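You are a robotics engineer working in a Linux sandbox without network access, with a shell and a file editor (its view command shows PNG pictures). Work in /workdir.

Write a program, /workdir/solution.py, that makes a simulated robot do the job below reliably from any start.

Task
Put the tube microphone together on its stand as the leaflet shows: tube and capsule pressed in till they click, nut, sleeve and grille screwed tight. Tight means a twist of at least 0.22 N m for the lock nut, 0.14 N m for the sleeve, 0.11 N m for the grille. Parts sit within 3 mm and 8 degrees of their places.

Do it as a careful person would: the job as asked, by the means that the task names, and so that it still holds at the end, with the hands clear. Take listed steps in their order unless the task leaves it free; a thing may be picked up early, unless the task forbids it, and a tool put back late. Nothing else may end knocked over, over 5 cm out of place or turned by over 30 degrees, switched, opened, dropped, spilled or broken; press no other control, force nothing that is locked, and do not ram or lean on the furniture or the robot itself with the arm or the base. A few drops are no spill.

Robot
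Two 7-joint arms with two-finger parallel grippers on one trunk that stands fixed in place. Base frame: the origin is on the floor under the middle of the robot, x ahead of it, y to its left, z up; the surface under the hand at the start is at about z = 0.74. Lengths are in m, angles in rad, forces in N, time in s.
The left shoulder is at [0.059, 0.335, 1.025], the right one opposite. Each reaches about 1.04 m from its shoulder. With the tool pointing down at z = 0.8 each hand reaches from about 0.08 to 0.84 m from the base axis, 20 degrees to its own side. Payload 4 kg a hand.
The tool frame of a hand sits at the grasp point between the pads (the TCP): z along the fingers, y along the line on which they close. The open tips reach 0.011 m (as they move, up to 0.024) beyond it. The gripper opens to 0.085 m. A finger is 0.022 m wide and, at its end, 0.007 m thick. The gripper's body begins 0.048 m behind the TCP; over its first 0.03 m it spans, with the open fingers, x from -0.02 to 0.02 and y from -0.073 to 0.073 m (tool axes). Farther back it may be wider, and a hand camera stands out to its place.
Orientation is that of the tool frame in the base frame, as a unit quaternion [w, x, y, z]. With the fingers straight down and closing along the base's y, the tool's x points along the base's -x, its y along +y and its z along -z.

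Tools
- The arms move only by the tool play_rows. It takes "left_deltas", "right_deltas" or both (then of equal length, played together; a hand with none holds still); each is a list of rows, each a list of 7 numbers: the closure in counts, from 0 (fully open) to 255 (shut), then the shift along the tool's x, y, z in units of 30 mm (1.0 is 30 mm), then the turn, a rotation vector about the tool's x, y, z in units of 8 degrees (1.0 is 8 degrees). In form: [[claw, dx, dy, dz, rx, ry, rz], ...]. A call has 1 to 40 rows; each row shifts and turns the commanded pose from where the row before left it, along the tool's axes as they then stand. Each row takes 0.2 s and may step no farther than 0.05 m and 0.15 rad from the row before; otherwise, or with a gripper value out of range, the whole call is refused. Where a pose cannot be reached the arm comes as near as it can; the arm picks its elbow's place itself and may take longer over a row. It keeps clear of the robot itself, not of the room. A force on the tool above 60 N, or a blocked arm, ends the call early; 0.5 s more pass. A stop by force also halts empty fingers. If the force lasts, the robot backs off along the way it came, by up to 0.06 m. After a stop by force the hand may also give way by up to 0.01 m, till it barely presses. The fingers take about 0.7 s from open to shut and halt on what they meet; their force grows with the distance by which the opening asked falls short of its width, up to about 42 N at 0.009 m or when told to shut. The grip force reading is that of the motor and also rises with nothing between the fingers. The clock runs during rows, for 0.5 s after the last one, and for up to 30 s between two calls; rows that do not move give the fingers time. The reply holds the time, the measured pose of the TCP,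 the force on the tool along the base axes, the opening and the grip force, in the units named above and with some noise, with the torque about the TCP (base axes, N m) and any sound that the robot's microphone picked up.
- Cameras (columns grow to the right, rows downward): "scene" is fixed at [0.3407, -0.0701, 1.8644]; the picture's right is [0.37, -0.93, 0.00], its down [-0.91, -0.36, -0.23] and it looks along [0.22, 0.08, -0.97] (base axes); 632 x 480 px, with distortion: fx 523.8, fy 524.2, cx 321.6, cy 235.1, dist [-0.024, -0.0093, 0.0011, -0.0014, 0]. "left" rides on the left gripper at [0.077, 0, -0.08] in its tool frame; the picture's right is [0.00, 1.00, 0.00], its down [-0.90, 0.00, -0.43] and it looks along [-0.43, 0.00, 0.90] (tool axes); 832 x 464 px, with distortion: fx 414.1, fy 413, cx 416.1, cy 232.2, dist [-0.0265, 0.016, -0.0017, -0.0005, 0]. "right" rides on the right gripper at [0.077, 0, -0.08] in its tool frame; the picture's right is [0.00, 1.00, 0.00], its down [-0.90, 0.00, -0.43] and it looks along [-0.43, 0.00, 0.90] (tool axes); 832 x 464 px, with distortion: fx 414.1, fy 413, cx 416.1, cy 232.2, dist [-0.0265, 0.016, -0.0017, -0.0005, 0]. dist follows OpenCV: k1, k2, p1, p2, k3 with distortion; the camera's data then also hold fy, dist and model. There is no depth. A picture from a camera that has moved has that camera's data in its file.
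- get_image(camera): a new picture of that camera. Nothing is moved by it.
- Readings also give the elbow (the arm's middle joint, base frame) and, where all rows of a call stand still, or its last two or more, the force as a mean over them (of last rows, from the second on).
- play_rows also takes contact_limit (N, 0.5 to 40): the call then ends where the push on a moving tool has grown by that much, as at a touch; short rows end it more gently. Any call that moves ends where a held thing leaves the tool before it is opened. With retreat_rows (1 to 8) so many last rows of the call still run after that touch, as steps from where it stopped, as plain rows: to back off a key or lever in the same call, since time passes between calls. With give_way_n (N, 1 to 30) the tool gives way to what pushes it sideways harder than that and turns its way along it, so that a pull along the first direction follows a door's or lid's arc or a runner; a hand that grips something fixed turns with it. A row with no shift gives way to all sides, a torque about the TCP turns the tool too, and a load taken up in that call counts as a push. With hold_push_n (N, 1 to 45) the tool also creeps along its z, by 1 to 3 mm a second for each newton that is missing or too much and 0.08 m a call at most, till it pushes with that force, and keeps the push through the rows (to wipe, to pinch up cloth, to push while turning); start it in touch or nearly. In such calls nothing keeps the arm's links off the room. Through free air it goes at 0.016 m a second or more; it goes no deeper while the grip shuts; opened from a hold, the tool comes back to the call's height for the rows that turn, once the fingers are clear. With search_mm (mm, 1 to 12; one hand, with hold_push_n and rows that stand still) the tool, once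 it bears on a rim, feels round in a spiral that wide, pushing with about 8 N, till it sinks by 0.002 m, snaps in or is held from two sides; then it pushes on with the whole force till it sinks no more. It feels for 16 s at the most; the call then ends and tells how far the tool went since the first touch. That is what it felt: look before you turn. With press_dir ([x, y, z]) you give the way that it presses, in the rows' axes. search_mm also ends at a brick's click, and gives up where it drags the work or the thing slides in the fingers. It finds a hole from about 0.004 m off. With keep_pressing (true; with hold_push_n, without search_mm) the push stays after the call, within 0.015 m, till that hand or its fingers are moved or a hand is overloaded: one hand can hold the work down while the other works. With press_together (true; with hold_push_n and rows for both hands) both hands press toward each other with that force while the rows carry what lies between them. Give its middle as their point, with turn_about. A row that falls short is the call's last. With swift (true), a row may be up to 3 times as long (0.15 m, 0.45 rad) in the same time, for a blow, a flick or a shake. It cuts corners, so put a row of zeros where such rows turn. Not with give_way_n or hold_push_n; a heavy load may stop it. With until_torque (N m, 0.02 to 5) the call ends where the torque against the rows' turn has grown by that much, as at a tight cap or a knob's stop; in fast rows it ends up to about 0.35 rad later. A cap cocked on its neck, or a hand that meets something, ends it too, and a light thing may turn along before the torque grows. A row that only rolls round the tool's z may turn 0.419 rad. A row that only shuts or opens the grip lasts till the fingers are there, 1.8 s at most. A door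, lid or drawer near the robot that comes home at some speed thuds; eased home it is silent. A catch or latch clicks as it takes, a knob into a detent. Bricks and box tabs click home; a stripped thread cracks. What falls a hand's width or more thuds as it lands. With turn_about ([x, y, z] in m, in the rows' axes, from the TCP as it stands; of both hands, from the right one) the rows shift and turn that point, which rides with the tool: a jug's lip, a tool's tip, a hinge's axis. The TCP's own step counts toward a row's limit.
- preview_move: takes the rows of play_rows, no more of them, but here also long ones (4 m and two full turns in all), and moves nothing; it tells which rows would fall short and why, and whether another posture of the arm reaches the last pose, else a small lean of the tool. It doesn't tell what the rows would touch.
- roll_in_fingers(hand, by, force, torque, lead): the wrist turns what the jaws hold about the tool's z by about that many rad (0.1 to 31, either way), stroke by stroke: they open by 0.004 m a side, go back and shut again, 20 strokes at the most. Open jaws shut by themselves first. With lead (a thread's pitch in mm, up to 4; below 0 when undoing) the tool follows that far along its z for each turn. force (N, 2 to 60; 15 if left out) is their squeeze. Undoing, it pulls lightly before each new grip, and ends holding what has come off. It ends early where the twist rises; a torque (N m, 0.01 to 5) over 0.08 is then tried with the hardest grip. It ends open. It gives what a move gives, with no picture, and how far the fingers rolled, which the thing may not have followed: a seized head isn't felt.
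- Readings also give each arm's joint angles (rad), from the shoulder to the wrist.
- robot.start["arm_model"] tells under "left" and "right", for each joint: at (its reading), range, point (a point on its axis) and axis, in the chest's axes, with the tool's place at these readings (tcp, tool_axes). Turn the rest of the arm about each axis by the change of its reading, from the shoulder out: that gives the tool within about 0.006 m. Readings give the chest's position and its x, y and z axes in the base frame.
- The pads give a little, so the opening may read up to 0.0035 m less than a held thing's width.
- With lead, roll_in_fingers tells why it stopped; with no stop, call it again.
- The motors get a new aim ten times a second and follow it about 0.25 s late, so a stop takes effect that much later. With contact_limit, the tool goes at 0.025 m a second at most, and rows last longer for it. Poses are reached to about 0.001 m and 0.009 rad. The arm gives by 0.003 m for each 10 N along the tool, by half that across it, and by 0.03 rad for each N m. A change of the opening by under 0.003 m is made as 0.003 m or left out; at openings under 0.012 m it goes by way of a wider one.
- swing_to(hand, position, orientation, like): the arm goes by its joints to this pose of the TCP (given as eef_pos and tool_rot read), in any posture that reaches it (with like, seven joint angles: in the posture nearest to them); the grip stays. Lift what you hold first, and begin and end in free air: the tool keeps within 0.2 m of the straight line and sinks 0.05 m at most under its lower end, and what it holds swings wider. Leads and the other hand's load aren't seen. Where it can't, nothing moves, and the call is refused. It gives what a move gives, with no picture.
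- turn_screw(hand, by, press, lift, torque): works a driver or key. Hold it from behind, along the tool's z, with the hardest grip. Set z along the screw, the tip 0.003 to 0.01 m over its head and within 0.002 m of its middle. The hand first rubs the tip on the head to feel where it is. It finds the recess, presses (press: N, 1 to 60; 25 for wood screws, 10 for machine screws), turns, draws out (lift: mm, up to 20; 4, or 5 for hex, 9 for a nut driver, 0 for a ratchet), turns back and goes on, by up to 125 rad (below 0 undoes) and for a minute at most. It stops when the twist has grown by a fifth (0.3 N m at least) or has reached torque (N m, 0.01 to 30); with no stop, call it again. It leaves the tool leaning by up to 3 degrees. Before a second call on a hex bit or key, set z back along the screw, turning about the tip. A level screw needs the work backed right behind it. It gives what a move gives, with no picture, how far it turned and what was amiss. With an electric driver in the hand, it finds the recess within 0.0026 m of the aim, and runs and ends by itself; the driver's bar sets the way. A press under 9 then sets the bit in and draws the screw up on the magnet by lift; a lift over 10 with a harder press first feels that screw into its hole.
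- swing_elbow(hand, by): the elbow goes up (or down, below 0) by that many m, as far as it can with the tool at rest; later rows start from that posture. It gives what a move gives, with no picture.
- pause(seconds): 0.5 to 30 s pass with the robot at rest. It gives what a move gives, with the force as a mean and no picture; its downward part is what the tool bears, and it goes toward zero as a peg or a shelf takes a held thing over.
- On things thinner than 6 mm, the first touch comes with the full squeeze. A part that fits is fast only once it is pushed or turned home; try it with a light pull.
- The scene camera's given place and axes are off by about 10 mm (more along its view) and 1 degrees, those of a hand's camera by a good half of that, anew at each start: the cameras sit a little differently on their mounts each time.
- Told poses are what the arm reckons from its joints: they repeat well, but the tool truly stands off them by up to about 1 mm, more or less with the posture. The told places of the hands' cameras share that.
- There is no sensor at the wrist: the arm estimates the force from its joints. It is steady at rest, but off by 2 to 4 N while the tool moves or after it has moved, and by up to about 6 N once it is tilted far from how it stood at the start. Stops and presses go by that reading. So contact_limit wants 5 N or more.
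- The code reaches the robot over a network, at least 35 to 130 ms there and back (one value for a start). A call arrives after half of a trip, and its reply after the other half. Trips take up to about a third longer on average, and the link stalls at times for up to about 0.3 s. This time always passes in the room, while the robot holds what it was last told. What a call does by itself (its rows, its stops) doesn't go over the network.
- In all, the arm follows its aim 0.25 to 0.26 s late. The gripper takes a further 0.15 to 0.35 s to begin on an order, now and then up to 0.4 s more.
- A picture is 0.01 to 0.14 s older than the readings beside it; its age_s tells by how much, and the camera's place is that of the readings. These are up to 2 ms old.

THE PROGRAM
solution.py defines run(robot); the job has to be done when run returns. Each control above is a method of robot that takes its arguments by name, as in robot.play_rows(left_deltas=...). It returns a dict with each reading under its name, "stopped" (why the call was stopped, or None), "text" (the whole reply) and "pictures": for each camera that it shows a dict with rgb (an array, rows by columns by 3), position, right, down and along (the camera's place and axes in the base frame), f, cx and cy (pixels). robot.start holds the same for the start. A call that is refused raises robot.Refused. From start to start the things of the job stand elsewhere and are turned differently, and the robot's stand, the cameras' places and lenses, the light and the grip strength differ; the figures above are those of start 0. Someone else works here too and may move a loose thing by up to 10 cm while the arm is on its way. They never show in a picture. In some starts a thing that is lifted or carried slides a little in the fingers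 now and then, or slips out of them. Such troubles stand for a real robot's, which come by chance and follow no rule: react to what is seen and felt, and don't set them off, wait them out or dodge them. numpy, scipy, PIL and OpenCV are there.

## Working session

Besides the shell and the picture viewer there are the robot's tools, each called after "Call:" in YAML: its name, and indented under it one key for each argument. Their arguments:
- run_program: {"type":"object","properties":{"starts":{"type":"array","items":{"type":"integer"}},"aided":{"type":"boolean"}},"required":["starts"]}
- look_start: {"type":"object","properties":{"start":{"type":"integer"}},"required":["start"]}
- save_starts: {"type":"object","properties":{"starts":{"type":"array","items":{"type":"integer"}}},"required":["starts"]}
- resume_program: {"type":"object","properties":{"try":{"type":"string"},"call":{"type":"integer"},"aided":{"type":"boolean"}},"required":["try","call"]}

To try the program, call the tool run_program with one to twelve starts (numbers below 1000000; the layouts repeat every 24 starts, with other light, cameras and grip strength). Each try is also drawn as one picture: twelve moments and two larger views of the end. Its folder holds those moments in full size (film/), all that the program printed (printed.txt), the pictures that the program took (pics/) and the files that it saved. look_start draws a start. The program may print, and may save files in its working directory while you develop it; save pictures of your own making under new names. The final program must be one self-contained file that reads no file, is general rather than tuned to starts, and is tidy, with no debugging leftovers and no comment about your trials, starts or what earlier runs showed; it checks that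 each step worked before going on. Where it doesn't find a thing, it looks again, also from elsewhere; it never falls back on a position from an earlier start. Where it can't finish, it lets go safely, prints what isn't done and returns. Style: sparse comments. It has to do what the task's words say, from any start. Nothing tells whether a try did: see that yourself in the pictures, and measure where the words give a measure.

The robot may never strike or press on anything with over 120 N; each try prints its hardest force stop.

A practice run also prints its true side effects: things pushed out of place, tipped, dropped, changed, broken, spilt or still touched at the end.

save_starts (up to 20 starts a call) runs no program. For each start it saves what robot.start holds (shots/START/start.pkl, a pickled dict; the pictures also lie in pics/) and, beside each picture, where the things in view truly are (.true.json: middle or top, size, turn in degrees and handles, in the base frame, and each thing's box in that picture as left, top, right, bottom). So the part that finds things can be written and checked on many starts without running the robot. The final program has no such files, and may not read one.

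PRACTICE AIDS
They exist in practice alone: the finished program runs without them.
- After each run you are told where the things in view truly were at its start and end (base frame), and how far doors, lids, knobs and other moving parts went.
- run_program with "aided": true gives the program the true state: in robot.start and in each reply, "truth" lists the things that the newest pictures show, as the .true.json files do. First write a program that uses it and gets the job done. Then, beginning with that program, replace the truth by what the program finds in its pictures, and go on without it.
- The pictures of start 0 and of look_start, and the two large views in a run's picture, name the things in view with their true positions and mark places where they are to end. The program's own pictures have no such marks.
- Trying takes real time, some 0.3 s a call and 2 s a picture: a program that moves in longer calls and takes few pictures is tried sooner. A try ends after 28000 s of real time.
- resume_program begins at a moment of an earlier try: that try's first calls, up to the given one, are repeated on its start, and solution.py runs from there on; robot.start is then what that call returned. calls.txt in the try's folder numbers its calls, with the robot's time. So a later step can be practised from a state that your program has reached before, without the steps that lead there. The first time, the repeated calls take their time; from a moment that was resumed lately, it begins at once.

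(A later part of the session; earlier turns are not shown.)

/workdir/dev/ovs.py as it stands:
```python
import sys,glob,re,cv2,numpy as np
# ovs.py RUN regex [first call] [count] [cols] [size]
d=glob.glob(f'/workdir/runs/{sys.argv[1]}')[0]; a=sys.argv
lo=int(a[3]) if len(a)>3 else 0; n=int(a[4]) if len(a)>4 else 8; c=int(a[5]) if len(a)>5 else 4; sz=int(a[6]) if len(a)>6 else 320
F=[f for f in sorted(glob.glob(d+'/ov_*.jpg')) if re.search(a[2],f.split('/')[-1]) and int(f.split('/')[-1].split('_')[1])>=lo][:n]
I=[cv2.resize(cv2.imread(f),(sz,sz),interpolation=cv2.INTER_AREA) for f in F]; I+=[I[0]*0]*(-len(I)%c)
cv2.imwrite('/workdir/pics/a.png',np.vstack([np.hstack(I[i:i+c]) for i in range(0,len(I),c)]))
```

```bash
cd /workdir; cat src/20_shapes.py src/35_find.py
```

```text
# ---------------------------------------------------------------- shapes of the things (sizes in mm)

class Shape:
    """Sharp edges, curved skin, coloured spots and solids of a thing in its own frame."""

    def __init__(self, step=2.0, contrast=1.0):
        self.step, self.contrast = step, contrast
        self.edges, self.skin, self.spots = np.zeros((0, 6)), np.zeros((0, 6)), np.zeros((0, 7))
        self.solids, self.hull = Solids(), Solids()

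    def _add(self, name, points, ways, at, *extra):
        rows = np.c_[apply(at, points.reshape(-1, 3) * MM), ways.reshape(-1, 3) @ at[:3, :3].T]
        rows = np.c_[rows, np.tile(extra, (len(rows), 1))]
        setattr(self, name, np.vstack([getattr(self, name), rows]))
        return self

    def join(self, other, at):
        for name in ("edges", "skin", "spots"):
            rows = getattr(other, name)
            rows = np.c_[apply(at, rows[:, :3]), rows[:, 3:6] @ at[:3, :3].T, rows[:, 6:]]
            setattr(self, name, np.vstack([getattr(self, name), rows]))
        self.solids += other.solids.at(at)
        self.hull += other.hull.at(at)
        return self

    def squeezed(self, way, share):
        """The shape pressed together along a direction."""
        shape, change = Shape(self.step, self.contrast), np.eye(3) - (1 - min(share, 1)) * np.outer(way, way)
        shape.edges, shape.skin = (np.c_[rows[:, :3] @ change, rows[:, 3:]] for rows in (self.edges, self.skin))
        shape.solids = self.solids
        return shape

    def _along(self, a, b, step=None):
        a, b = np.array(a, float), np.array(b, float)
        count = max(1, round(norm(b - a) / (step or self.step)))
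        return a + (np.arange(count)[:, None] + 0.5) / count * (b - a)

    def _round(self, count):
        angle = np.arange(count) * 2 * np.pi / count
        return np.c_[np.cos(angle), np.sin(angle), np.zeros(count)]

    def solid(self, middle, half, is_round=False, at=np.eye(4), opaque=True):
        piece = Solids.one(at @ frame(np.array(middle) * MM), np.array(half) * MM, is_round)
        self.hull += piece
        if opaque:
            self.solids += piece
        return self

    def circle(self, r, z, at=np.eye(4)):
        out = self._round(max(12, round(2 * np.pi * r / self.step)))
        return self._add("edges", out * r + Z * z, np.cross(Z, out), at)

    def line(self, *corners, at=np.eye(4)):
        for a, b in zip(corners, corners[1:]):
            points = self._along(a, b)
            self._add("edges", points, np.tile(unit(np.subtract(b, a)), (len(points), 1)), at)
        return self

    def rectangle(self, x0, x1, y, z, at=np.eye(4)):
        return self.line((x0, -y, z), (x1, -y, z), (x1, y, z), (x0, y, z), (x0, -y, z), at=at)

    def turned(self, *profile, at=np.eye(4), colour=None, outline=True):
        """The surface swept by a profile of (r, z) points that runs with the outside to its right."""
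        for a, b in zip(profile, profile[1:]):
            dr, dz = unit(np.subtract(b, a))
            for r, z in self._along(a, b) if outline and abs(dz) > 0.05 else ():
                out = self._round(60)
                self._add("skin", out * r + Z * z, out * dz - Z * dr, at)
            for r, z in self._along(a, b, 2 * self.step) if colour is not None else ():
                out = self._round(max(4, round(np.pi * r / self.step)))
                self._add("spots", out * r + Z * z, out * dz - Z * dr, at, colour)
        return self

    def rod(self, r, z0, z1, at=np.eye(4), colour=None, rims=(0, 1), opaque=True):
        for k in rims:
            self.circle(r, (z0, z1)[k], at)
        self.turned((r, z0), (r, z1), at=at, colour=colour)
        return self.solid((0, 0, (z0 + z1) / 2), (r, r, (z1 - z0) / 2), True, at, opaque)

    def face(self, r0, r1, z, colour, at=np.eye(4)):
        """A flat ring; it faces up where r0 > r1."""
        return self.turned((r0, z), (r1, z), at=at, colour=colour)

    def stripe(self, a, b, normal, colour, at=np.eye(4)):
        points = self._along(a, b, 2 * self.step)
        return self._add("spots", points, np.tile(normal, (len(points), 1)), at, colour)

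    def block(self, x0, x1, y, z0, z1, at=np.eye(4), colour=None):
        self.rectangle(x0, x1, y, z0, at).rectangle(x0, x1, y, z1, at)
        for a, b in itertools.product((x0, x1), (-y, y)):
            self.line((a, b, z0), (a, b, z1), at=at)
        if colour is not None:
            for a in self._along([x0], [x1], 2 * self.step)[:, 0]:
                self.stripe((a, -y, z1), (a, y, z1), Z, colour, at)
        return self.solid(((x0 + x1) / 2, 0, (z0 + z1) / 2), ((x1 - x0) / 2, y, (z1 - z0) / 2), at=at)

    def star(self, outer, inner, half):
        """Cords that zigzag between six outer and six inner points, each given as (r, z)."""
        corners = [turn(Z * k * 30 * DEG) @ np.insert((inner, outer)[k % 2], 1, 0) for k in range(13)]
        for a, b in zip(corners, corners[1:]):
            aside = unit(np.cross(Z, b - a)) * half
            self.line(a + aside, b + aside).line(a - aside, b - aside)
        return self

    def bend(self, r, z, radius, first, last, at=np.eye(4), colour=None):
        """A rounded rim: an arc about (r, z), swept round the axis."""
        angle = np.linspace(first, last, round((last - first) / 9) + 1) * DEG
        count = max(24, round(2 * np.pi * (r + radius) / self.step))
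        out = self._round(count)
        for k, a in enumerate(angle):
            normal = (out * np.cos(a) + Z * np.sin(a)) @ turn(Z * k * 2.4)
            self._add("skin", (out * r + Z * z) @ turn(Z * k * 2.4) + normal * radius, normal, at)
        profile = np.c_[r + radius * np.cos(angle), z + radius * np.sin(angle)][::5]
        return self.turned(*profile, at=at, colour=colour, outline=False)


def beside(x):
    return frame((x * MM, 0, 0))


BLACK, GREY, BRASS, TEAL, RED, WOOD, PALE, MIRROR, BARE = range(9)
POST, SOCKET, DISC = 65, -61, 13
SCREEN = frame((0, 0, 0.1657), turn(Y * 90 * DEG))
BOARD = spin(Y, -63 * DEG)
DRAWING = BOARD @ frame((0.046, -0.154, 0))

SHAPES = {
    "base": Shape(2.5).rod(89.8, 1.5, 9.3, beside(DISC))
    .turned((86, 12), (0, 16), at=beside(DISC), colour=BLACK, outline=False)
    .solid((DISC, 0, 6), (87.5, 87.5, 6), True).solid((DISC, 0, 8), (84, 84, 8), True, opaque=False)
    .rod(15.1, 16.2, 24.6).rod(6.15, 25, 33.7, rims=(1,))
    .rod(10, 14.5, 36, beside(POST)).block(POST - 5, POST + 5, 5, 36, 45.4).rod(3.6, 45.4, 56, beside(POST), rims=(1,))
    .block(SOCKET - 7.7, SOCKET + 7.7, 11.7, 15.3, 39).rectangle(SOCKET - 3.6, SOCKET + 3.6, 6.7, 39),
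    "ring": Shape(1.5).rod(14.35, 0.4, 8.9, colour=RED).circle(7.4, 9.8).circle(7.4, 0.2)
    .face(14, 7.4, 10, RED).face(7.4, 14, 0, RED).solid((0, 0, 5), (13, 13, 5), True),
    "mount": Shape().rod(26.8, 0, 25.2, colour=BLACK).circle(25.2, 25.2).face(26, 0, 25.2, BLACK).face(0, 26, 0, BLACK)
    .bend(41.8, 2.7, 2.8, -180, 180, colour=BLACK).solid((0, 0, 4.5), (45, 45, 4.5), True, opaque=False)
    .block(POST - 12.7, POST + 12.7, 12.8, 0, 11.5, colour=BLACK).rectangle(POST - 5.9, POST + 5.9, 5.9, 11.5)
    .rectangle(POST - 5.9, POST + 5.9, 5.9, 0).block(41, POST - 12.7, 6.7, 0, 11.5)
    .star((42.1, 5.4), (27.9, 12.1), 1.13),
    "nut": Shape(1.5).rod(13.9, 0.5, 16, colour=MIRROR, rims=(0,)).circle(13.05, 17.7).circle(4.3, 0)
    .face(12, 0, 17.7, MIRROR).face(5, 13, 0, MIRROR).solid((0, 0, 16.5), (13, 13, 1.2), True),
    "body": Shape().rod(23.05, 1.55, 29.45).rod(23.05, 29.45, 33.1, colour=BLACK, rims=(1,))
    .rod(23.05, 33.1, 35.55, rims=(1,)).rod(19.6, 37.2, 43.5, colour=BRASS).circle(18.15, 45.5)
    .circle(6.85, 45.5).face(18, 7, 46, BRASS).solid((0, 0, 22.7), (17.5, 17.5, 22.7), True),
    "tube": Shape(1.2, 0.55).rod(5.2, 0, 14, rims=(), opaque=False).rod(10.45, 9, 43.2, rims=(0,), opaque=False)
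    .rod(6.05, 14.6, 38.6, colour=GREY, rims=()).rod(8.9, 14.15, 15.1, rims=()).rod(8.9, 38.15, 39.1, rims=())
    .circle(8.9, 14.65).circle(8.9, 38.6).turned((10, 44.8), (7.9, 51.7), colour=GREY).circle(10, 44.8).circle(7.9, 51.7)
    .solid((0, 0, 45.8), (9.4, 9.4, 1), True).solid((0, 0, 48.2), (7.9, 7.9, 3.5), True)
    .solid((0, 0, 51), (7, 7, 6), True, opaque=False),
    "sleeve": Shape().rod(22.95, 0.1, 76.95, colour=TEAL).circle(20.3, 0).rod(19.8, 78.2, 84.2, colour=BRASS, rims=(0,))
    .circle(18.2, 86).circle(4.85, 86).face(18, 5, 86, BRASS).solid((0, 0, 82), (17.5, 17.5, 4), True),
    "capsule": Shape(1.2).rod(3.7, 0.5, 6, rims=(0,)).rod(11.95, 7.95, 19.65, colour=BRASS)
    .rod(11.95, 19.65, 22.4, rims=(1,)).rod(11.95, 22.4, 27.6, colour=BRASS, rims=(1,)).circle(10.9, 29).circle(9.77, 29)
    .face(4, 11, 6, BRASS).face(11, 0, 29, BRASS).solid((0, 0, 17.5), (10.6, 10.6, 11.5), True),
    "grille": Shape().rod(23, 0.1, 12.2).circle(20.3, 0.1).rod(22.7, 12.2, 39.7, colour=GREY, rims=())
    .bend(4.5, 39.7, 18.2, 0, 90, colour=GREY).solid((0, 0, 46), (17, 17, 7), True)
    .solid((0, 0, 50), (14, 14, 8), True, opaque=False),
    "filter": Shape(3).block(-3, 3, 6.1, 0, 41).rod(6.2, 41, 120, colour=BLACK, rims=(0,))
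    .bend(42.9, 0, 4.1, -180, 180, SCREEN).face(40, 0, 0, BLACK, SCREEN).face(0, 40, 0, BLACK, SCREEN)
    .solid((0, 0, 0), (44, 44, 1), True, SCREEN).solid((0, 0, 0), (47, 47, 4), True, SCREEN, opaque=False),
    "holder": Shape(4).block(-175, 35, 35, 0, 24, colour=WOOD).circle(6.8, 24, beside(-148))
    .circle(4.7, 24, beside(-85)),
    "leaflet": Shape(8).block(0, 297, 210, -4, 0, BOARD, PALE).solid((148.5, 0, -86), (148.5, 210, 86), at=BOARD)
    .rectangle(96, 185, 202, 0, BOARD).rectangle(7, 274, 101, 0, BOARD).line((7, 0, 0), (274, 0, 0), at=BOARD)
    .stripe((-10, -210, 0), (-10, 210, 0), Z, BARE).stripe((-30, -210, 0), (-30, 210, 0), Z, BARE)
    .stripe((-50, -210, 0), (-50, 210, 0), Z, BARE).circle(35, 0, DRAWING).face(34, 2, 0, BLACK, DRAWING),
}


def fingertip(width):
    """How far the tips reach beyond the TCP at an opening."""
    return 0.05715 * np.sqrt(1 - ((width / 2 - 0.005) / 0.05715) ** 2) - 0.0322


def pads(width):
    """The finger pads in the tool frame."""
    shape, tip = Shape(1.5), fingertip(width) / MM
    for side in (1, -1):
        inner, outer, root = side * (width / MM / 2 + 0.3), side * (width / MM / 2 + 6.7), tip - 37.5
        shape.line((11, outer, tip - 16), (11, outer, tip - 5)).line((11, inner, root), (11, outer, root))
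        shape.line((-11, inner, root + 3), (-11, inner, tip - 5)).line((-6, inner, tip), (6, inner, tip))
        shape.stripe((11, (inner + outer) / 2, root), (11, (inner + outer) / 2, tip - 5), X, BLACK)
    return shape



# ---------------------------------------------------------------- finding things on the table

def table_points(step, height):
    x, y = np.meshgrid(np.arange(0.27, 1.0, step), np.arange(-0.47, 0.68, step), indexing="ij")
    return np.stack([x, y, np.full_like(x, height)], -1).reshape(-1, 3)


def blobs(colour, radius, height, views, screens, hulls=Solids(), count=5):
    """The free places on the table where the views agree best on a patch of a colour."""
    step = float(np.clip(radius / 3, 0.004, 0.012))
    points = table_points(step, TABLE + height)
    found = [view.looks_like(colour, points) for view in views]
    live = np.flatnonzero(np.max(found, 0) > 0.3)
    live = live[hulls.distance(points[live]) > 0]
    total, seen = np.zeros(len(points)), np.full(len(points), 0.3)
    for view, values in zip(views, found):
        eye = view.pose[:3, 3]
        behind = eye + (points[live] - eye) * (eye[2] - TABLE) / (eye[2] - TABLE - height)
        keep = live[view.visible(behind, Solids(), screens, 5 * MM)]
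        total[keep] += values[keep]
        seen[keep] += 1
    evidence = blur(((total / seen) ** 2).reshape(len(np.unique(points[:, 0])), -1), 0.6 * radius / step).ravel()
    places = []
    while len(places) < count and evidence.max() > 0.02:
        places.append(points[evidence.argmax()])
        evidence[norm(points - places[-1]) < 1.5 * radius + 0.01] = 0
    return places


def colour_scores(view, shape, pose, shifts, others, most=120):
    """For each shift of the pose, how many of the shape's visible spots have their colour; and their count."""
    eye = apply(inv(pose), view.pose[:3, 3])
    sight, normal = unit(eye - shape.spots[:, :3]), shape.spots[:, 3:6]
    shows_ceiling = (2 * dot(sight, normal)[:, None] * normal - sight) @ pose[2, :3] > 0.5
    spots = shape.spots[(dot(sight, normal) > 0.25) & (shows_ceiling | (shape.spots[:, 6] != MIRROR))]
    pick, share = sample(len(spots), most)
    spots = spots[pick]
    points = apply(pose, spots[:, :3])
    keep = view.visible(points, shape.solids.at(pose), others)
    total = np.zeros(len(shifts))
    for colour in np.unique(spots[keep, 6]):
        found = view.looks_like(int(colour), points[keep][spots[keep, 6] == colour] + shifts[:, None])
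        shows_hand = colour == MIRROR and norm(eye) < 0.18
        total += np.maximum(found, 0.8 * shows_hand).sum(1)
    return total * share, len(keep) * share


def colour_match(shape, pose, views, others, shifts=np.zeros((1, 3))):
    sums, counts = zip(*(colour_scores(view, shape, pose, shifts, others) for view in views))
    return (sum(sums) + 1) / (sum(counts) + 4)


def absent(shape, pose, views, others):
    """Whether the views have a thing's place in plain sight, without its colours."""
    sums, counts = zip(*(colour_scores(view, shape, pose, np.zeros((1, 3)), others) for view in views))
    return sum(counts) > 20 and sum(sums)[0] < 0.3 * sum(counts)


def extent(shape):
    """The middle of a shape and how far it reaches from there."""
    points = np.vstack([shape.edges, shape.skin])[:, :3]
    middle = (points.min(0) + points.max(0)) / 2
    return middle, norm(points - middle).max()


def yaws(pose, point, reach, step):
    return turned_about(pose, point, grid(reach, step, [[1.0]])[:, 0]) if reach else [pose]


class Sighting:
    """A pose of a thing, and how well the edges and the colours in the pictures agree with it."""

    def __init__(self, pose, support, colour):
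        self.pose, self.support, self.colour = pose, support, colour
        self.credible, self.sure = support * colour > 0.07, support * colour > 0.13


def best_of(sightings):
    return max(sightings, key=lambda sighting: sighting.support * sighting.colour)


def settle(shape, pose, views, others, swing, reach=5 * MM, tilt=1e-4, rise=2e-4, count=3):
    """Fits a thing that rests near a pose."""
    (middle, size), sightings = extent(shape), []
    spread = (0.004, 0.004, rise, tilt, tilt, 0.08 if swing else 1e-4)
    poses = yaws(pose, apply(pose, middle), swing, min(4 * MM / size, 7 * DEG))
    for pose, _ in peaks(shape, poses, views, grid(reach, max(reach / 8, MM)), others, max(reach / (4 * MM), 1.5), count=count):
        pose, support = refine(shape, pose, views, spread, frame(apply(pose, middle)), others, (4, 3, 2, 1.5, 1.5))
        sightings.append(Sighting(pose, support, colour_match(shape, pose, views, others)[0]))
    return best_of(sightings)


def tube_profiles(pose, view, along):
    """Along a lying tube: how light and how streaky its core is, and what lines run beside and across the core."""
    axis, across = pose[:3, 2], np.arange(-12, 12.1, 0.5)
    side = unit(np.cross(axis, view.pose[:3, 3] - pose[:3, 3]))
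    points = pose[:3, 3] + (along[:, None, None] * axis + across[:, None] * side) * MM
    grey, core = np.log(lookup(view.rgb, view.pixels(points)) + 4).mean(2), abs(across) <= 5
    streaks = cv2.GaussianBlur(grey, (0, 0), sigmaX=0.5, sigmaY=3)
    streaks = abs(np.roll(streaks, 2, 1) + np.roll(streaks, -2, 1) - 2 * streaks)
    lines = sum(abs(np.gradient(np.gradient(grey, axis=k), axis=k)) for k in (0, 1))
    bars = abs(np.gradient(cv2.GaussianBlur(grey, (0, 0), sigmaX=2, sigmaY=0.5), axis=0))
    return (np.percentile(grey[:, core], 30, axis=1), np.log(np.median(streaks[:, core], 1) + 0.004),
            np.log(lines[:, abs(abs(across) - 8.8) < 1.8].mean(1) + 1e-4),
            np.log(np.median(bars[:, abs(across) <= 8], 1) + 0.004))


def tube_way_round(pose, views):
    """The lying tube's pose, shifted and turned end for end so that pins, plate and dome are where the views have them."""
    middle, along = apply(pose, Z * 26 * MM), np.arange(-24, 76.1, 0.5)
    views = [view for view in views if abs(dot(unit(view.pose[:3, 3] - middle), pose[:3, 2])) < 0.5]
    if not views:
        return pose
    light, pins, glass, bars = np.mean([tube_profiles(pose, view, along) for view in views], 0)
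    # Each cue is greater over the first stretch of the tube than over the second (mm from the ends of the pins).
    cues = ((light, (8, 13.5), (15.5, 21)), (light, (52.5, 56), (46, 51)), (0.5 * light, (1, 13), (46, 51)),
            (0.7 * pins, (1, 9), (-9, -2)), (0.7 * pins, (9, 13), (39.5, 43)),
            (0.8 * glass, (46, 52), (1, 7)), (0.7 * glass, (40, 52), (57, 64)),
            (0.4 * bars, (13.5, 15.5), (17, 24)), (0.3 * bars, (37.5, 39.5), (29, 36)))

    def likeness(guess):
        way, shift = guess
        at = along[::way] - shift
        return sum(cue[(at >= a) & (at <= b)].mean() - cue[(at >= c) & (at <= d)].mean() for cue, (a, b), (c, d) in cues)

    way, shift = max(itertools.product((1, -1), np.arange(-11, 11.1, 0.5)), key=likeness)
    return turned_about(pose, middle, [np.pi * (way < 0)])[0] @ frame(Z * shift * MM)


def nut_way_round(pose, views):
    """The nut's pose, turned end for end if the views show its hole at the other end."""
    def holed(end):
        facing = [view for view in views if dot(unit(end[:3, 3] - view.pose[:3, 3]), end[:3, 2]) > 0.35]
        return np.mean([lookup(view.edgy, view.pixels(apply(end, grid(4 * MM, MM)))).mean() for view in facing] or 0.3)

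    return max(pose, pose @ PARTS["nut"].flipped, key=holed)


def hunt(shape, rests, views, others, hulls, colour, patch):
    """Looks all over the table for a thing in one of its rest poses; rests pairs each with whether its turn counts."""
    middle, size = extent(shape)
    height = np.concatenate([apply(rest, shape.spots[shape.spots[:, 3:6] @ rest[2, :3] > 0.3, :3])[:, 2] for rest, _ in rests]).mean()
    found, core = [Sighting(None, 0, 0)], (shape.spots[::5, :3] + middle) / 2
    for place in blobs(colour, patch, min(height, 0.03), views, others, hulls):
        near = [view for view in views if view.inside(view.pixels(place), -40)] or views
        for rest, turns in rests:
            centred = shifted(rest, np.r_[place[:2] - apply(rest, middle)[:2], TABLE])
            tried = []
            for pose in turned_about(centred, place, ROUND if turns else [0]):
                for reach in (0.6 * size, 0.15 * size):
                    shifts = grid(reach, reach / 4)
                    match = colour_match(shape, pose, near, others, shifts)
                    pose = shifted(pose, shifts[(match - 0.2 * norm(shifts)).argmax()])
                tried.append((match.max(), pose))
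            best = max(match for match, _ in tried)
            if best < max(0.3, 0.7 * best_of(found).colour):
                continue
            step, scored = 0.02 * size + 0.5 * MM, []
            for match, pose in tried:
                if match > 0.8 * best:
                    poses = yaws(pose, apply(pose, middle), 5 * DEG if turns and size > 0.05 else 0, 5 * DEG)
                    pose, score = seek(shape, poses, near, grid((12 if size > 0.2 else 6) * step, step), others, 1.5 + 10 * size)
                    scored.append((score * match, pose))
            scored.sort(key=lambda row: -row[0])
            sightings = [settle(shape, pose, near, others, 7 * DEG * turns, count=1) for _, pose in scored[:3]]
            found += [sighting for sighting in sightings if hulls.distance(apply(sighting.pose, core)).min() > 0]
    return best_of(found)
```

```bash
cd /workdir; cat src/55_scout.py
```

```text
# ---------------------------------------------------------------- getting about and keeping track of things

LOOKS = {"base": (BLACK, 0.06), "holder": (WOOD, 0.035), "filter": (BLACK, 0.035), "leaflet": (PALE, 0.06),
         "sleeve": (TEAL, 0.023), "ring": (RED, 0.012), "mount": (BLACK, 0.03), "body": (BRASS, 0.018),
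         "grille": (GREY, 0.022), "capsule": (BRASS, 0.012), "tube": (GREY, 0.012), "nut": (PALE, 0.012)}
STATIONS = {"left": [(0.42, 0.42), (0.64, 0.42), (0.62, 0.14)], "right": [(0.40, 0.08), (0.42, -0.22), (0.64, -0.2)]}
SURVEY_TURNS = (0, 80 * DEG, -80 * DEG)
FAR_EDGE = Solids.one(frame((1.2, 0, TABLE)), (0.255, 1, 0.2))
UNEXPLORED = Solids.one(frame((0.7, 0.1, 0.85)), (0.4, 0.7, 0.11))


def rests(name, upset):
    """Poses in which a thing may rest on the table, each with whether its turn counts."""
    if name not in PARTS:
        return [(np.eye(4), True)]
    part = PARTS[name]
    upright, flipped, lying = (np.eye(4), name in KEYED), (part.flipped, name in KEYED), (part.lying, True)
    usual = [upright if part.squat else lying]
    unusual = {"ring": [], "filter": [], "tube": [], "mount": [flipped], "capsule": [flipped], "grille": [upright]}
    return usual + unusual.get(name, [flipped, lying if part.squat else upright]) if upset else usual


class Scout:
    """Moves the arms about the bench and finds out where the things are."""

    def __init__(self, robot):
        self.bench, self.parked, self.unexplored = Bench(), set(), UNEXPLORED
        self.hands = [Hand(robot, side) for side in HANDS]
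        self.hands[0].other, self.hands[1].other = self.hands[::-1]

    def obstacles(self, hand):
        return self.bench.hulls() + self.unexplored + ROOM + hand.other.solids() + hand.other.camera_solid()

    def park(self, hand):
        if hand.side not in self.parked:
            place = (0.27, 0.52 if hand.side == "left" else -0.52, 1.1)
            tools = np.array([frame(place, turn(Z * angle) @ DOWN) for angle in ROUND[::3]])
            cost, postures = hand.rate(tools[:, None], ROOM)
            hand.travel(tools[cost.argmin()], postures[cost.argmin()], self.obstacles(hand))
            self.parked.add(hand.side)

    def go(self, hand, tool, posture):
        self.park(hand.other)
        self.parked.discard(hand.side)
        hand.travel(tool, posture, self.obstacles(hand))

    def nearest_hand(self, point):
        """The handiest one to look at a point with; the filter would cover half of a picture."""
        return min(self.hands, key=lambda hand: norm(hand.chain.shoulder - point)
                   + 0.25 * (hand.side in self.parked) + (hand.cargo == "filter"))

    # ------------------------------------------------------------ taking pictures

    def glance(self, hand, doubt=False):
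        """A picture; it also tells how the part in the fingers sits now."""
        view = hand.picture()
        if hand.cargo:
            hand.held = self.fit_held(hand, view, doubt)
            view.blockers += SHAPES[hand.cargo].solids.at(view.tool @ hand.held)
        return view

    def fit_held(self, hand, view, doubt):
        """The held part's pose in the tool frame. It may have slid and turned between the pads, far if it was pushed."""
        name, screens, tool = hand.cargo, self.bench.screens(), view.tool
        shape = SHAPES[name].squeezed(hand.gripped[1, :3], hand.width / hand.grasp.width if name == "ring" else 1)
        spread = np.array([6e-4, 3e-4, 6e-4, 0.002, 0.002, 0.002]) * shape.contrast
        unmoved, support = refine(shape, tool @ hand.gripped, [view], spread, tool, screens)
        pitches = grid(21 if doubt else 6, 1.5 if name == "filter" else 3, [[DEG]])
        rolls = grid(5 * (name in KEYED), 2.5, [[DEG]])
        poses = [tool @ spin(Y, pitch) @ hand.gripped @ spin(Z, roll) for pitch in pitches for roll in rolls]
        spread[3:] += 0.02 * (Y + abs(hand.gripped[:3, 2]) * (name in KEYED))
        fits = []
        for pose, _ in peaks(shape, poses, [view], grid(6 * MM, 0.6 * MM, tool[:3, [0, 2]].T), screens, most=300, count=5):
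            pose, better = refine(shape, pose, [view], spread, tool, screens)
            off, askew = apart(inv(tool) @ pose @ inv(hand.gripped), np.eye(4))
            fits.append((better / (1 + (off / 0.03 + askew) / (1 + 2 * doubt)), inv(tool) @ pose))
        better, slid = max(fits, key=lambda fit: fit[0])
        if better < 1.1 * support + 0.015:
            return inv(tool) @ unmoved
        hand.gripped = slid
        return slid

    def views_of(self, hand, point, distance, tilts, without=(), along=0, across=0):
        """A view of a point for each of the tilts, from as different sides as may be, and best along or across a line."""
        moves, views = rate_looks(hand, self.bench, point, distance, (0, 15, 30, 45), without), []
        for tilt in tilts if moves else ():
            def cost(move):
                sight = (move.tool @ CAMERA)[:3, 2]
                alike = [2 * dot(sight, view.pose[:3, 2]) - 1.5 * apart(move.tool, view.tool)[1] for view in views]
                awry = abs(np.arccos(-sight[2] * 0.9999) - tilt * DEG) - abs(dot(sight, along)) + 1.5 * abs(dot(sight, across))
                return move.cost + 4 * awry + max(alike, default=0)
            move = min(moves, key=cost)
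            self.go(hand, move.tool, move.posture)
            views.append(self.glance(hand))
        return views

    def survey(self, hand, yaw):
        views = []
        for x, y in STATIONS[hand.side]:
            tool = frame((x, y, TABLE + 0.3), turn(Z * yaw) @ DOWN)
            cost, postures = hand.rate(tool[None, None], self.bench.hulls() + ROOM)
            if np.isfinite(cost[0]):
                self.go(hand, tool, postures[0])
                views.append(self.glance(hand))
        return views

    # ------------------------------------------------------------ finding things

    def explore(self):
        """Finds the base, learns from it how the cameras sit, and finds everything else."""
        views = {hand: [] for hand in self.hands}
        for yaw in SURVEY_TURNS:
            for hand in self.hands:
                views[hand] += self.survey(hand, yaw)
            if "base" in self.bench.missing:
                self.first_sight(views)
            if "base" not in self.bench.missing:
                self.review(sum(views.values(), []), yaw != 0)
            if not self.bench.missing:
                break
        if "base" in self.bench.missing:
            raise Trouble("the stand base was not found")
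        self.unexplored = Solids()
        for hand in self.hands[::-1]:
            self.calibrate(hand)

    def first_sight(self, views):
        for hand, own in views.items():
            hand.table = np.median([view.table_colour() for view in own], 0)
            for view in own:
                view.table = hand.table
        colour, patch = LOOKS["base"]
        for place in blobs(colour, patch, 0.012, sum(views.values(), []), Solids(), count=3):
            fits = {hand: calibrate(own, frame((*place[:2], TABLE))) for hand, own in views.items()}
            _, base, support, _ = max(fits.values(), key=lambda fit: fit[2])
            if support > 0.2:
                self.bench.note("base", base)
                for hand, own in views.items():
                    hand.mount = fits[hand][0]
                    for view in own:
                        view.mount = hand.mount
                return

    def calibrate(self, hand):
        for _ in range(3):
            middle = apply(self.bench.poses["base"], (DISC * MM, 0, 0.02))
            views = self.views_of(hand, middle, 0.23, (15, 15, 40), ("base",))
            if not views:
                return
            mount, base, support, latest = calibrate(views, self.bench.poses["base"])
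            if support > 0.2 and latest > 0.4 * support:
                hand.mount, self.bench.poses["base"] = mount, base
                return
            self.find("base", middle)

    def review(self, views, upset=True):
        """Notes which things the views show to be gone, and looks in them for all that are missing."""
        bench, sightings = self.bench, {}
        bench.missing |= {name for name, pose in bench.poses.items()
                          if name != "base" and absent(SHAPES[name], pose, views, bench.screens(name))}
        for name in LOOKS:
            if name in bench.missing:
                sighting = sightings[name] = self.hunt(name, views, upset)
                if sighting.sure if name in PARTS else sighting.credible:
                    bench.note(name, sighting.pose)
        return sightings

    def hunt(self, name, views, upset):
        shape, screens = self.bench.shape(name), self.bench.screens(name)
        if name == "filter" and "holder" in self.bench.poses:
            sighting = settle(shape, raised(self.bench.poses["holder"], FILTER_FOOT), views, screens, 0, 2 * MM, 0.01)
            if sighting.credible:
                return sighting
        hulls = self.bench.hulls(name, *self.bench.missing, *self.bench.fitted) + FAR_EDGE if name in PARTS else Solids()
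        return hunt(shape, rests(name, upset), views, screens, hulls, *LOOKS[name])

    def find(self, name, near):
        """Looks for a thing that is not where it was: first about there, then everywhere."""
        self.bench.missing.add(name)
        near = np.r_[near[:2], TABLE]
        views = self.views_of(self.nearest_hand(near), near, 0.36, (15, 15)) or self.survey(self.hands[0], 0)
        sighting = self.review(views)[name]
        for yaw in SURVEY_TURNS:
            if name in self.bench.missing:
                views = sum((self.survey(hand, yaw) for hand in self.hands), [])
                sighting = best_of([sighting, self.review(views)[name]])
        if not sighting.credible:
            raise Trouble(f"the {name} was not found")
        self.bench.note(name, sighting.pose)
        if name == "base":
            self.orient_base()
        elif name in PARTS and name != "filter":
            self.study(name)

    def study(self, name):
        """Finds from close by how a part has come to rest."""
        poses = self.bench.poses
        middle = apply(poses[name], PARTS[name].middle)
        views = self.views_of(self.nearest_hand(middle), middle, 0.2, (30, 45), (name,), poses[name][:3, 2] * (1, 1, 0))
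        if views and (sighting := self.hunt(name, views, True)).credible:
            poses[name] = nut_way_round(sighting.pose, views) if name == "nut" else sighting.pose

    def orient_base(self):
        """Finds from close by how the base is turned, which hardly shows from afar."""
        bench = self.bench
        shape, screens, pose = bench.shape("base"), bench.screens("base"), bench.poses["base"]
        middle = apply(pose, X * DISC * MM)
        views = self.views_of(self.nearest_hand(middle), raised(pose, 0.04)[:3, 3], 0.26, (30, 30), ("base", *bench.fitted))
        if views:
            pose = seek(SHAPES["base"], [pose], views, grid(0.02, 0.002), screens, 3)[0]
            turns = turned_about(pose, apply(pose, X * DISC * MM), np.arange(120) * 3 * DEG)
            pose = seek(shape, turns, views, grid(0.004, 0.002), screens, 2, 600)[0]
            bench.poses["base"] = refine(shape, pose, views, (3e-3, 3e-3, 3e-4, 1e-4, 1e-4, 0.05), None, screens, (5, 4, 3, 2, 2, 1.5))[0]

    def spot(self, name, view, reach, anywhere=False):
        """Fits a loose thing about where it is thought to be; tells whether it is there."""
        shape, pose, screens = self.bench.shape(name), self.bench.poses[name], self.bench.screens(name)
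        if name == "filter" and self.in_holder():
            self.spot("holder", view, reach)
            self.bench.poses[name] = pose = raised(self.bench.poses["holder"], FILTER_FOOT)
            return settle(shape, pose, [view], screens, 0, 2 * MM, 0.01).credible
        perched = name in PARTS and apply(pose, shape.edges[:, :3])[:, 2].min() > TABLE + 0.009
        swing = 7 * DEG if name not in PARTS or name in KEYED or not stands(pose) else 0
        sightings = [settle(shape, pose, [view], screens, swing, reach, *(0.04, 0.002) * int(perched))]
        if anywhere:
            middle = apply(sightings[0].pose, PARTS[name].middle)
            if not stands(pose) and name not in ("tube", "nut"):
                sightings.append(settle(shape, turned_about(sightings[0].pose, middle, [np.pi])[0], [view], screens, swing, reach))
            other = self.hunt(name, [view], False)
            if other.credible and not perched and norm(apply(other.pose, PARTS[name].middle) - middle) > reach + 5 * MM:
                sightings.append(Sighting(other.pose, 0.85 * other.support, other.colour))
        sighting = best_of(sightings)
        if sighting.credible:
            self.bench.poses[name] = sighting.pose
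        return sighting.credible

    def in_holder(self):
        poses = self.bench.poses
        return "holder" in poses and stands(poses["filter"]) and apart(poses["holder"], poses["filter"])[0] < 0.012

    def sight_base(self, views, name):
        """Fits the base, and the part on which another is to sit; tells whether the newest view shows the base there."""
        bench = self.bench
        shape, screens, known = bench.shape("base"), bench.screens("base"), bench.poses["base"]
        spread = (1e-3, 1e-3, 3e-4, 1e-4, 1e-4, 0.006 if name in ("mount", "nut", "filter") else 1e-4)
        pose, support = refine(shape, known, views, spread, None, screens, (4, 3, 2, 2, 1.5, 1.5))
        if len(views) == 1:
            nudged = seek(shape, [known], views, grid(6 * MM, MM), screens, 2)[0]
            nudged, better = refine(shape, nudged, views, spread, None, screens, (3, 2, 2, 1.5, 1.5))
            pose = nudged if better > 1.2 * support + 0.02 else pose
        if refine(shape, pose, views[-1:], np.zeros(6), None, screens, (2,))[1] < (0.11 if len(views) == 1 else 0.07):
            return len(views[-1].outline(shape, known, screens)[0]) < 40
        bench.poses["base"], below = pose, BEARERS.get(name)
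        if below:
            spread = (3e-4, 3e-4, 1e-5, 1e-5, 1e-5, 0.005)
            bench.fitted[below] = inv(pose) @ refine(SHAPES[below], bench.pose(below), views, spread, None, bench.screens(below))[0]
        return True

    def sight_seated(self, name, views, askew):
        """Fits a part on or over its seat."""
        part, shape, screens = PARTS[name], SHAPES[name], self.bench.screens(name)
        seat = self.bench.seat(name)
        poses = yaws(seat, seat[:3, 3], 42 * DEG * (name in KEYED), 3 * DEG)
        shifts = np.arange(-3 * MM, min(part.sinks, 0.03) + 6 * MM, 0.7 * MM)[:, None] * Z
        if askew:
            poses += [seat @ spin(np.array([np.cos(way), np.sin(way), 0]), tip * DEG) for way in ROUND[::3] for tip in (8, 16)]
            shifts = (shifts[::2, None] + grid(6 * MM, 1.5 * MM)).reshape(-1, 3)
        pose = seek(shape, poses, views, shifts, screens, most=300)[0]
        spread = (1e-3, 1e-3, 3e-3, 0.03, 0.03, 0.03) if askew else (4e-4, 4e-4, 3e-3, 0.005, 0.005, 0.02)
        pose, support = refine(shape, pose, views, spread, None, screens)
        return Sighting(pose, support, colour_match(shape, pose, views, screens)[0])
```

```bash
cd /workdir; cat dev/t52.py; cat dev/t18.py; ls runs/032_start251/pics | tail -42 | paste -sd' '; python3 dev/ovs.py 032_start251 "spot" 278 6 3 400
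```

```text
from t18 import *
def crop(r,n,p,half,size=400,g=0.7):
    b,H=load(r,'ring'); v=hview(r,n,H); uv=v.pixels(np.array(p)); z=size/2/half
    return cv2.warpAffine((255*(v.raw/255.)**g).astype(np.uint8),np.array([[z,0,-z*(uv[0]-half)],[0,z,-z*(uv[1]-half)]],float),(size,size),flags=cv2.INTER_CUBIC)
def calls(r,a,b): return [n for n in (int(l.split()[0][1:]) for l in open(rundir(r)+'/log.txt') if l.startswith('#') and 'get_image' in l) if a<=n<=b]
if __name__=='__main__':
    print(calls('029_start247',70,106),calls('029_start263',172,190))
    ims=[crop('029_start247',n,(0.483,-0.003,0.75),70) for n in calls('029_start247',70,106) if n in (79,95) or n>102][:4]
    ims+=[crop('029_start263',n,(0.597,-0.091,0.75),100) for n in calls('029_start263',172,190)][:4]
    save(ims,4)
from common import *
def fingers(v,w):
    half,tip=w/2,fingertip(w)
    hand=Solids.one(frame((0,0,-0.063)),(0.02,half/2+0.052,0.015))
    for side in (1,-1):
        hand += Solids.one(frame((0, side * (half + 0.0035), tip - 0.0188)), (0.011, 0.0035, 0.0188))
        hand += Solids.one(frame((0, side * (half + 0.008), tip - 0.027)), (0.008, 0.007, 0.014))
        hand += Solids.one(frame((0, side * (half + 0.018), tip - 0.052)), (0.016, 0.019, 0.014))
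    return hand.at(v.tool)
def load(r,tag):
    s=pickle.load(open(sorted(glob.glob(f'{rundir(r)}/state_*{tag}*.pkl'))[0],'rb')); b=Bench(); vars(b).update(s['bench']); return b,{h['side']:h for h in s['hands']}
def hview(r,n,H,w=None):
    side=[l.split()[2] for l in open(rundir(r)+'/log.txt') if l.startswith(f'#{n} ')][0]
    v=runview(r,n,H[side]['mount']); v.table=H[side]['table']
    if w is not None: v.blockers=fingers(v,w)
    return v
def save(ims,c,name='a'):
    ims=ims+[ims[0]*0]*(-len(ims)%c); cv2.imwrite(f'/workdir/pics/{name}.png',np.vstack([np.hstack(ims[k:k+c]) for k in range(0,len(ims),c)])[...,::-1])
if __name__=='__main__':
    b,H=load('025_start36','mount'); ims=[]
    for n in (65,67,69,72):
        v=hview('025_start36',n,H,0.054)
        im=(255*(np.clip(v.raw,0,255)/255.)**0.5).astype(np.uint8)[130:464,170:620]
        ims.append(cv2.resize(im,None,fx=2,fy=2,interpolation=cv2.INTER_CUBIC))
    save(ims,2)
332_left.json 332_left.png 335_left.json 335_left.png 340_left.json 340_left.png 344_left.json 344_left.png 348_left.json 348_left.png 350_left.json 350_left.png 352_left.json 352_left.png 355_left.json 355_left.png 357_left.json 357_left.png 361_left.json 361_left.png 363_left.json 363_left.png 365_left.json 365_left.png 367_left.json 367_left.png 371_left.json 371_left.png 375_right.json 375_right.png 377_right.json 377_right.png 379_right.json 379_right.png 382_right.json 382_right.png 385_right.json 385_right.png 393_left.json 393_left.png 396_left.json 396_left.png
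```

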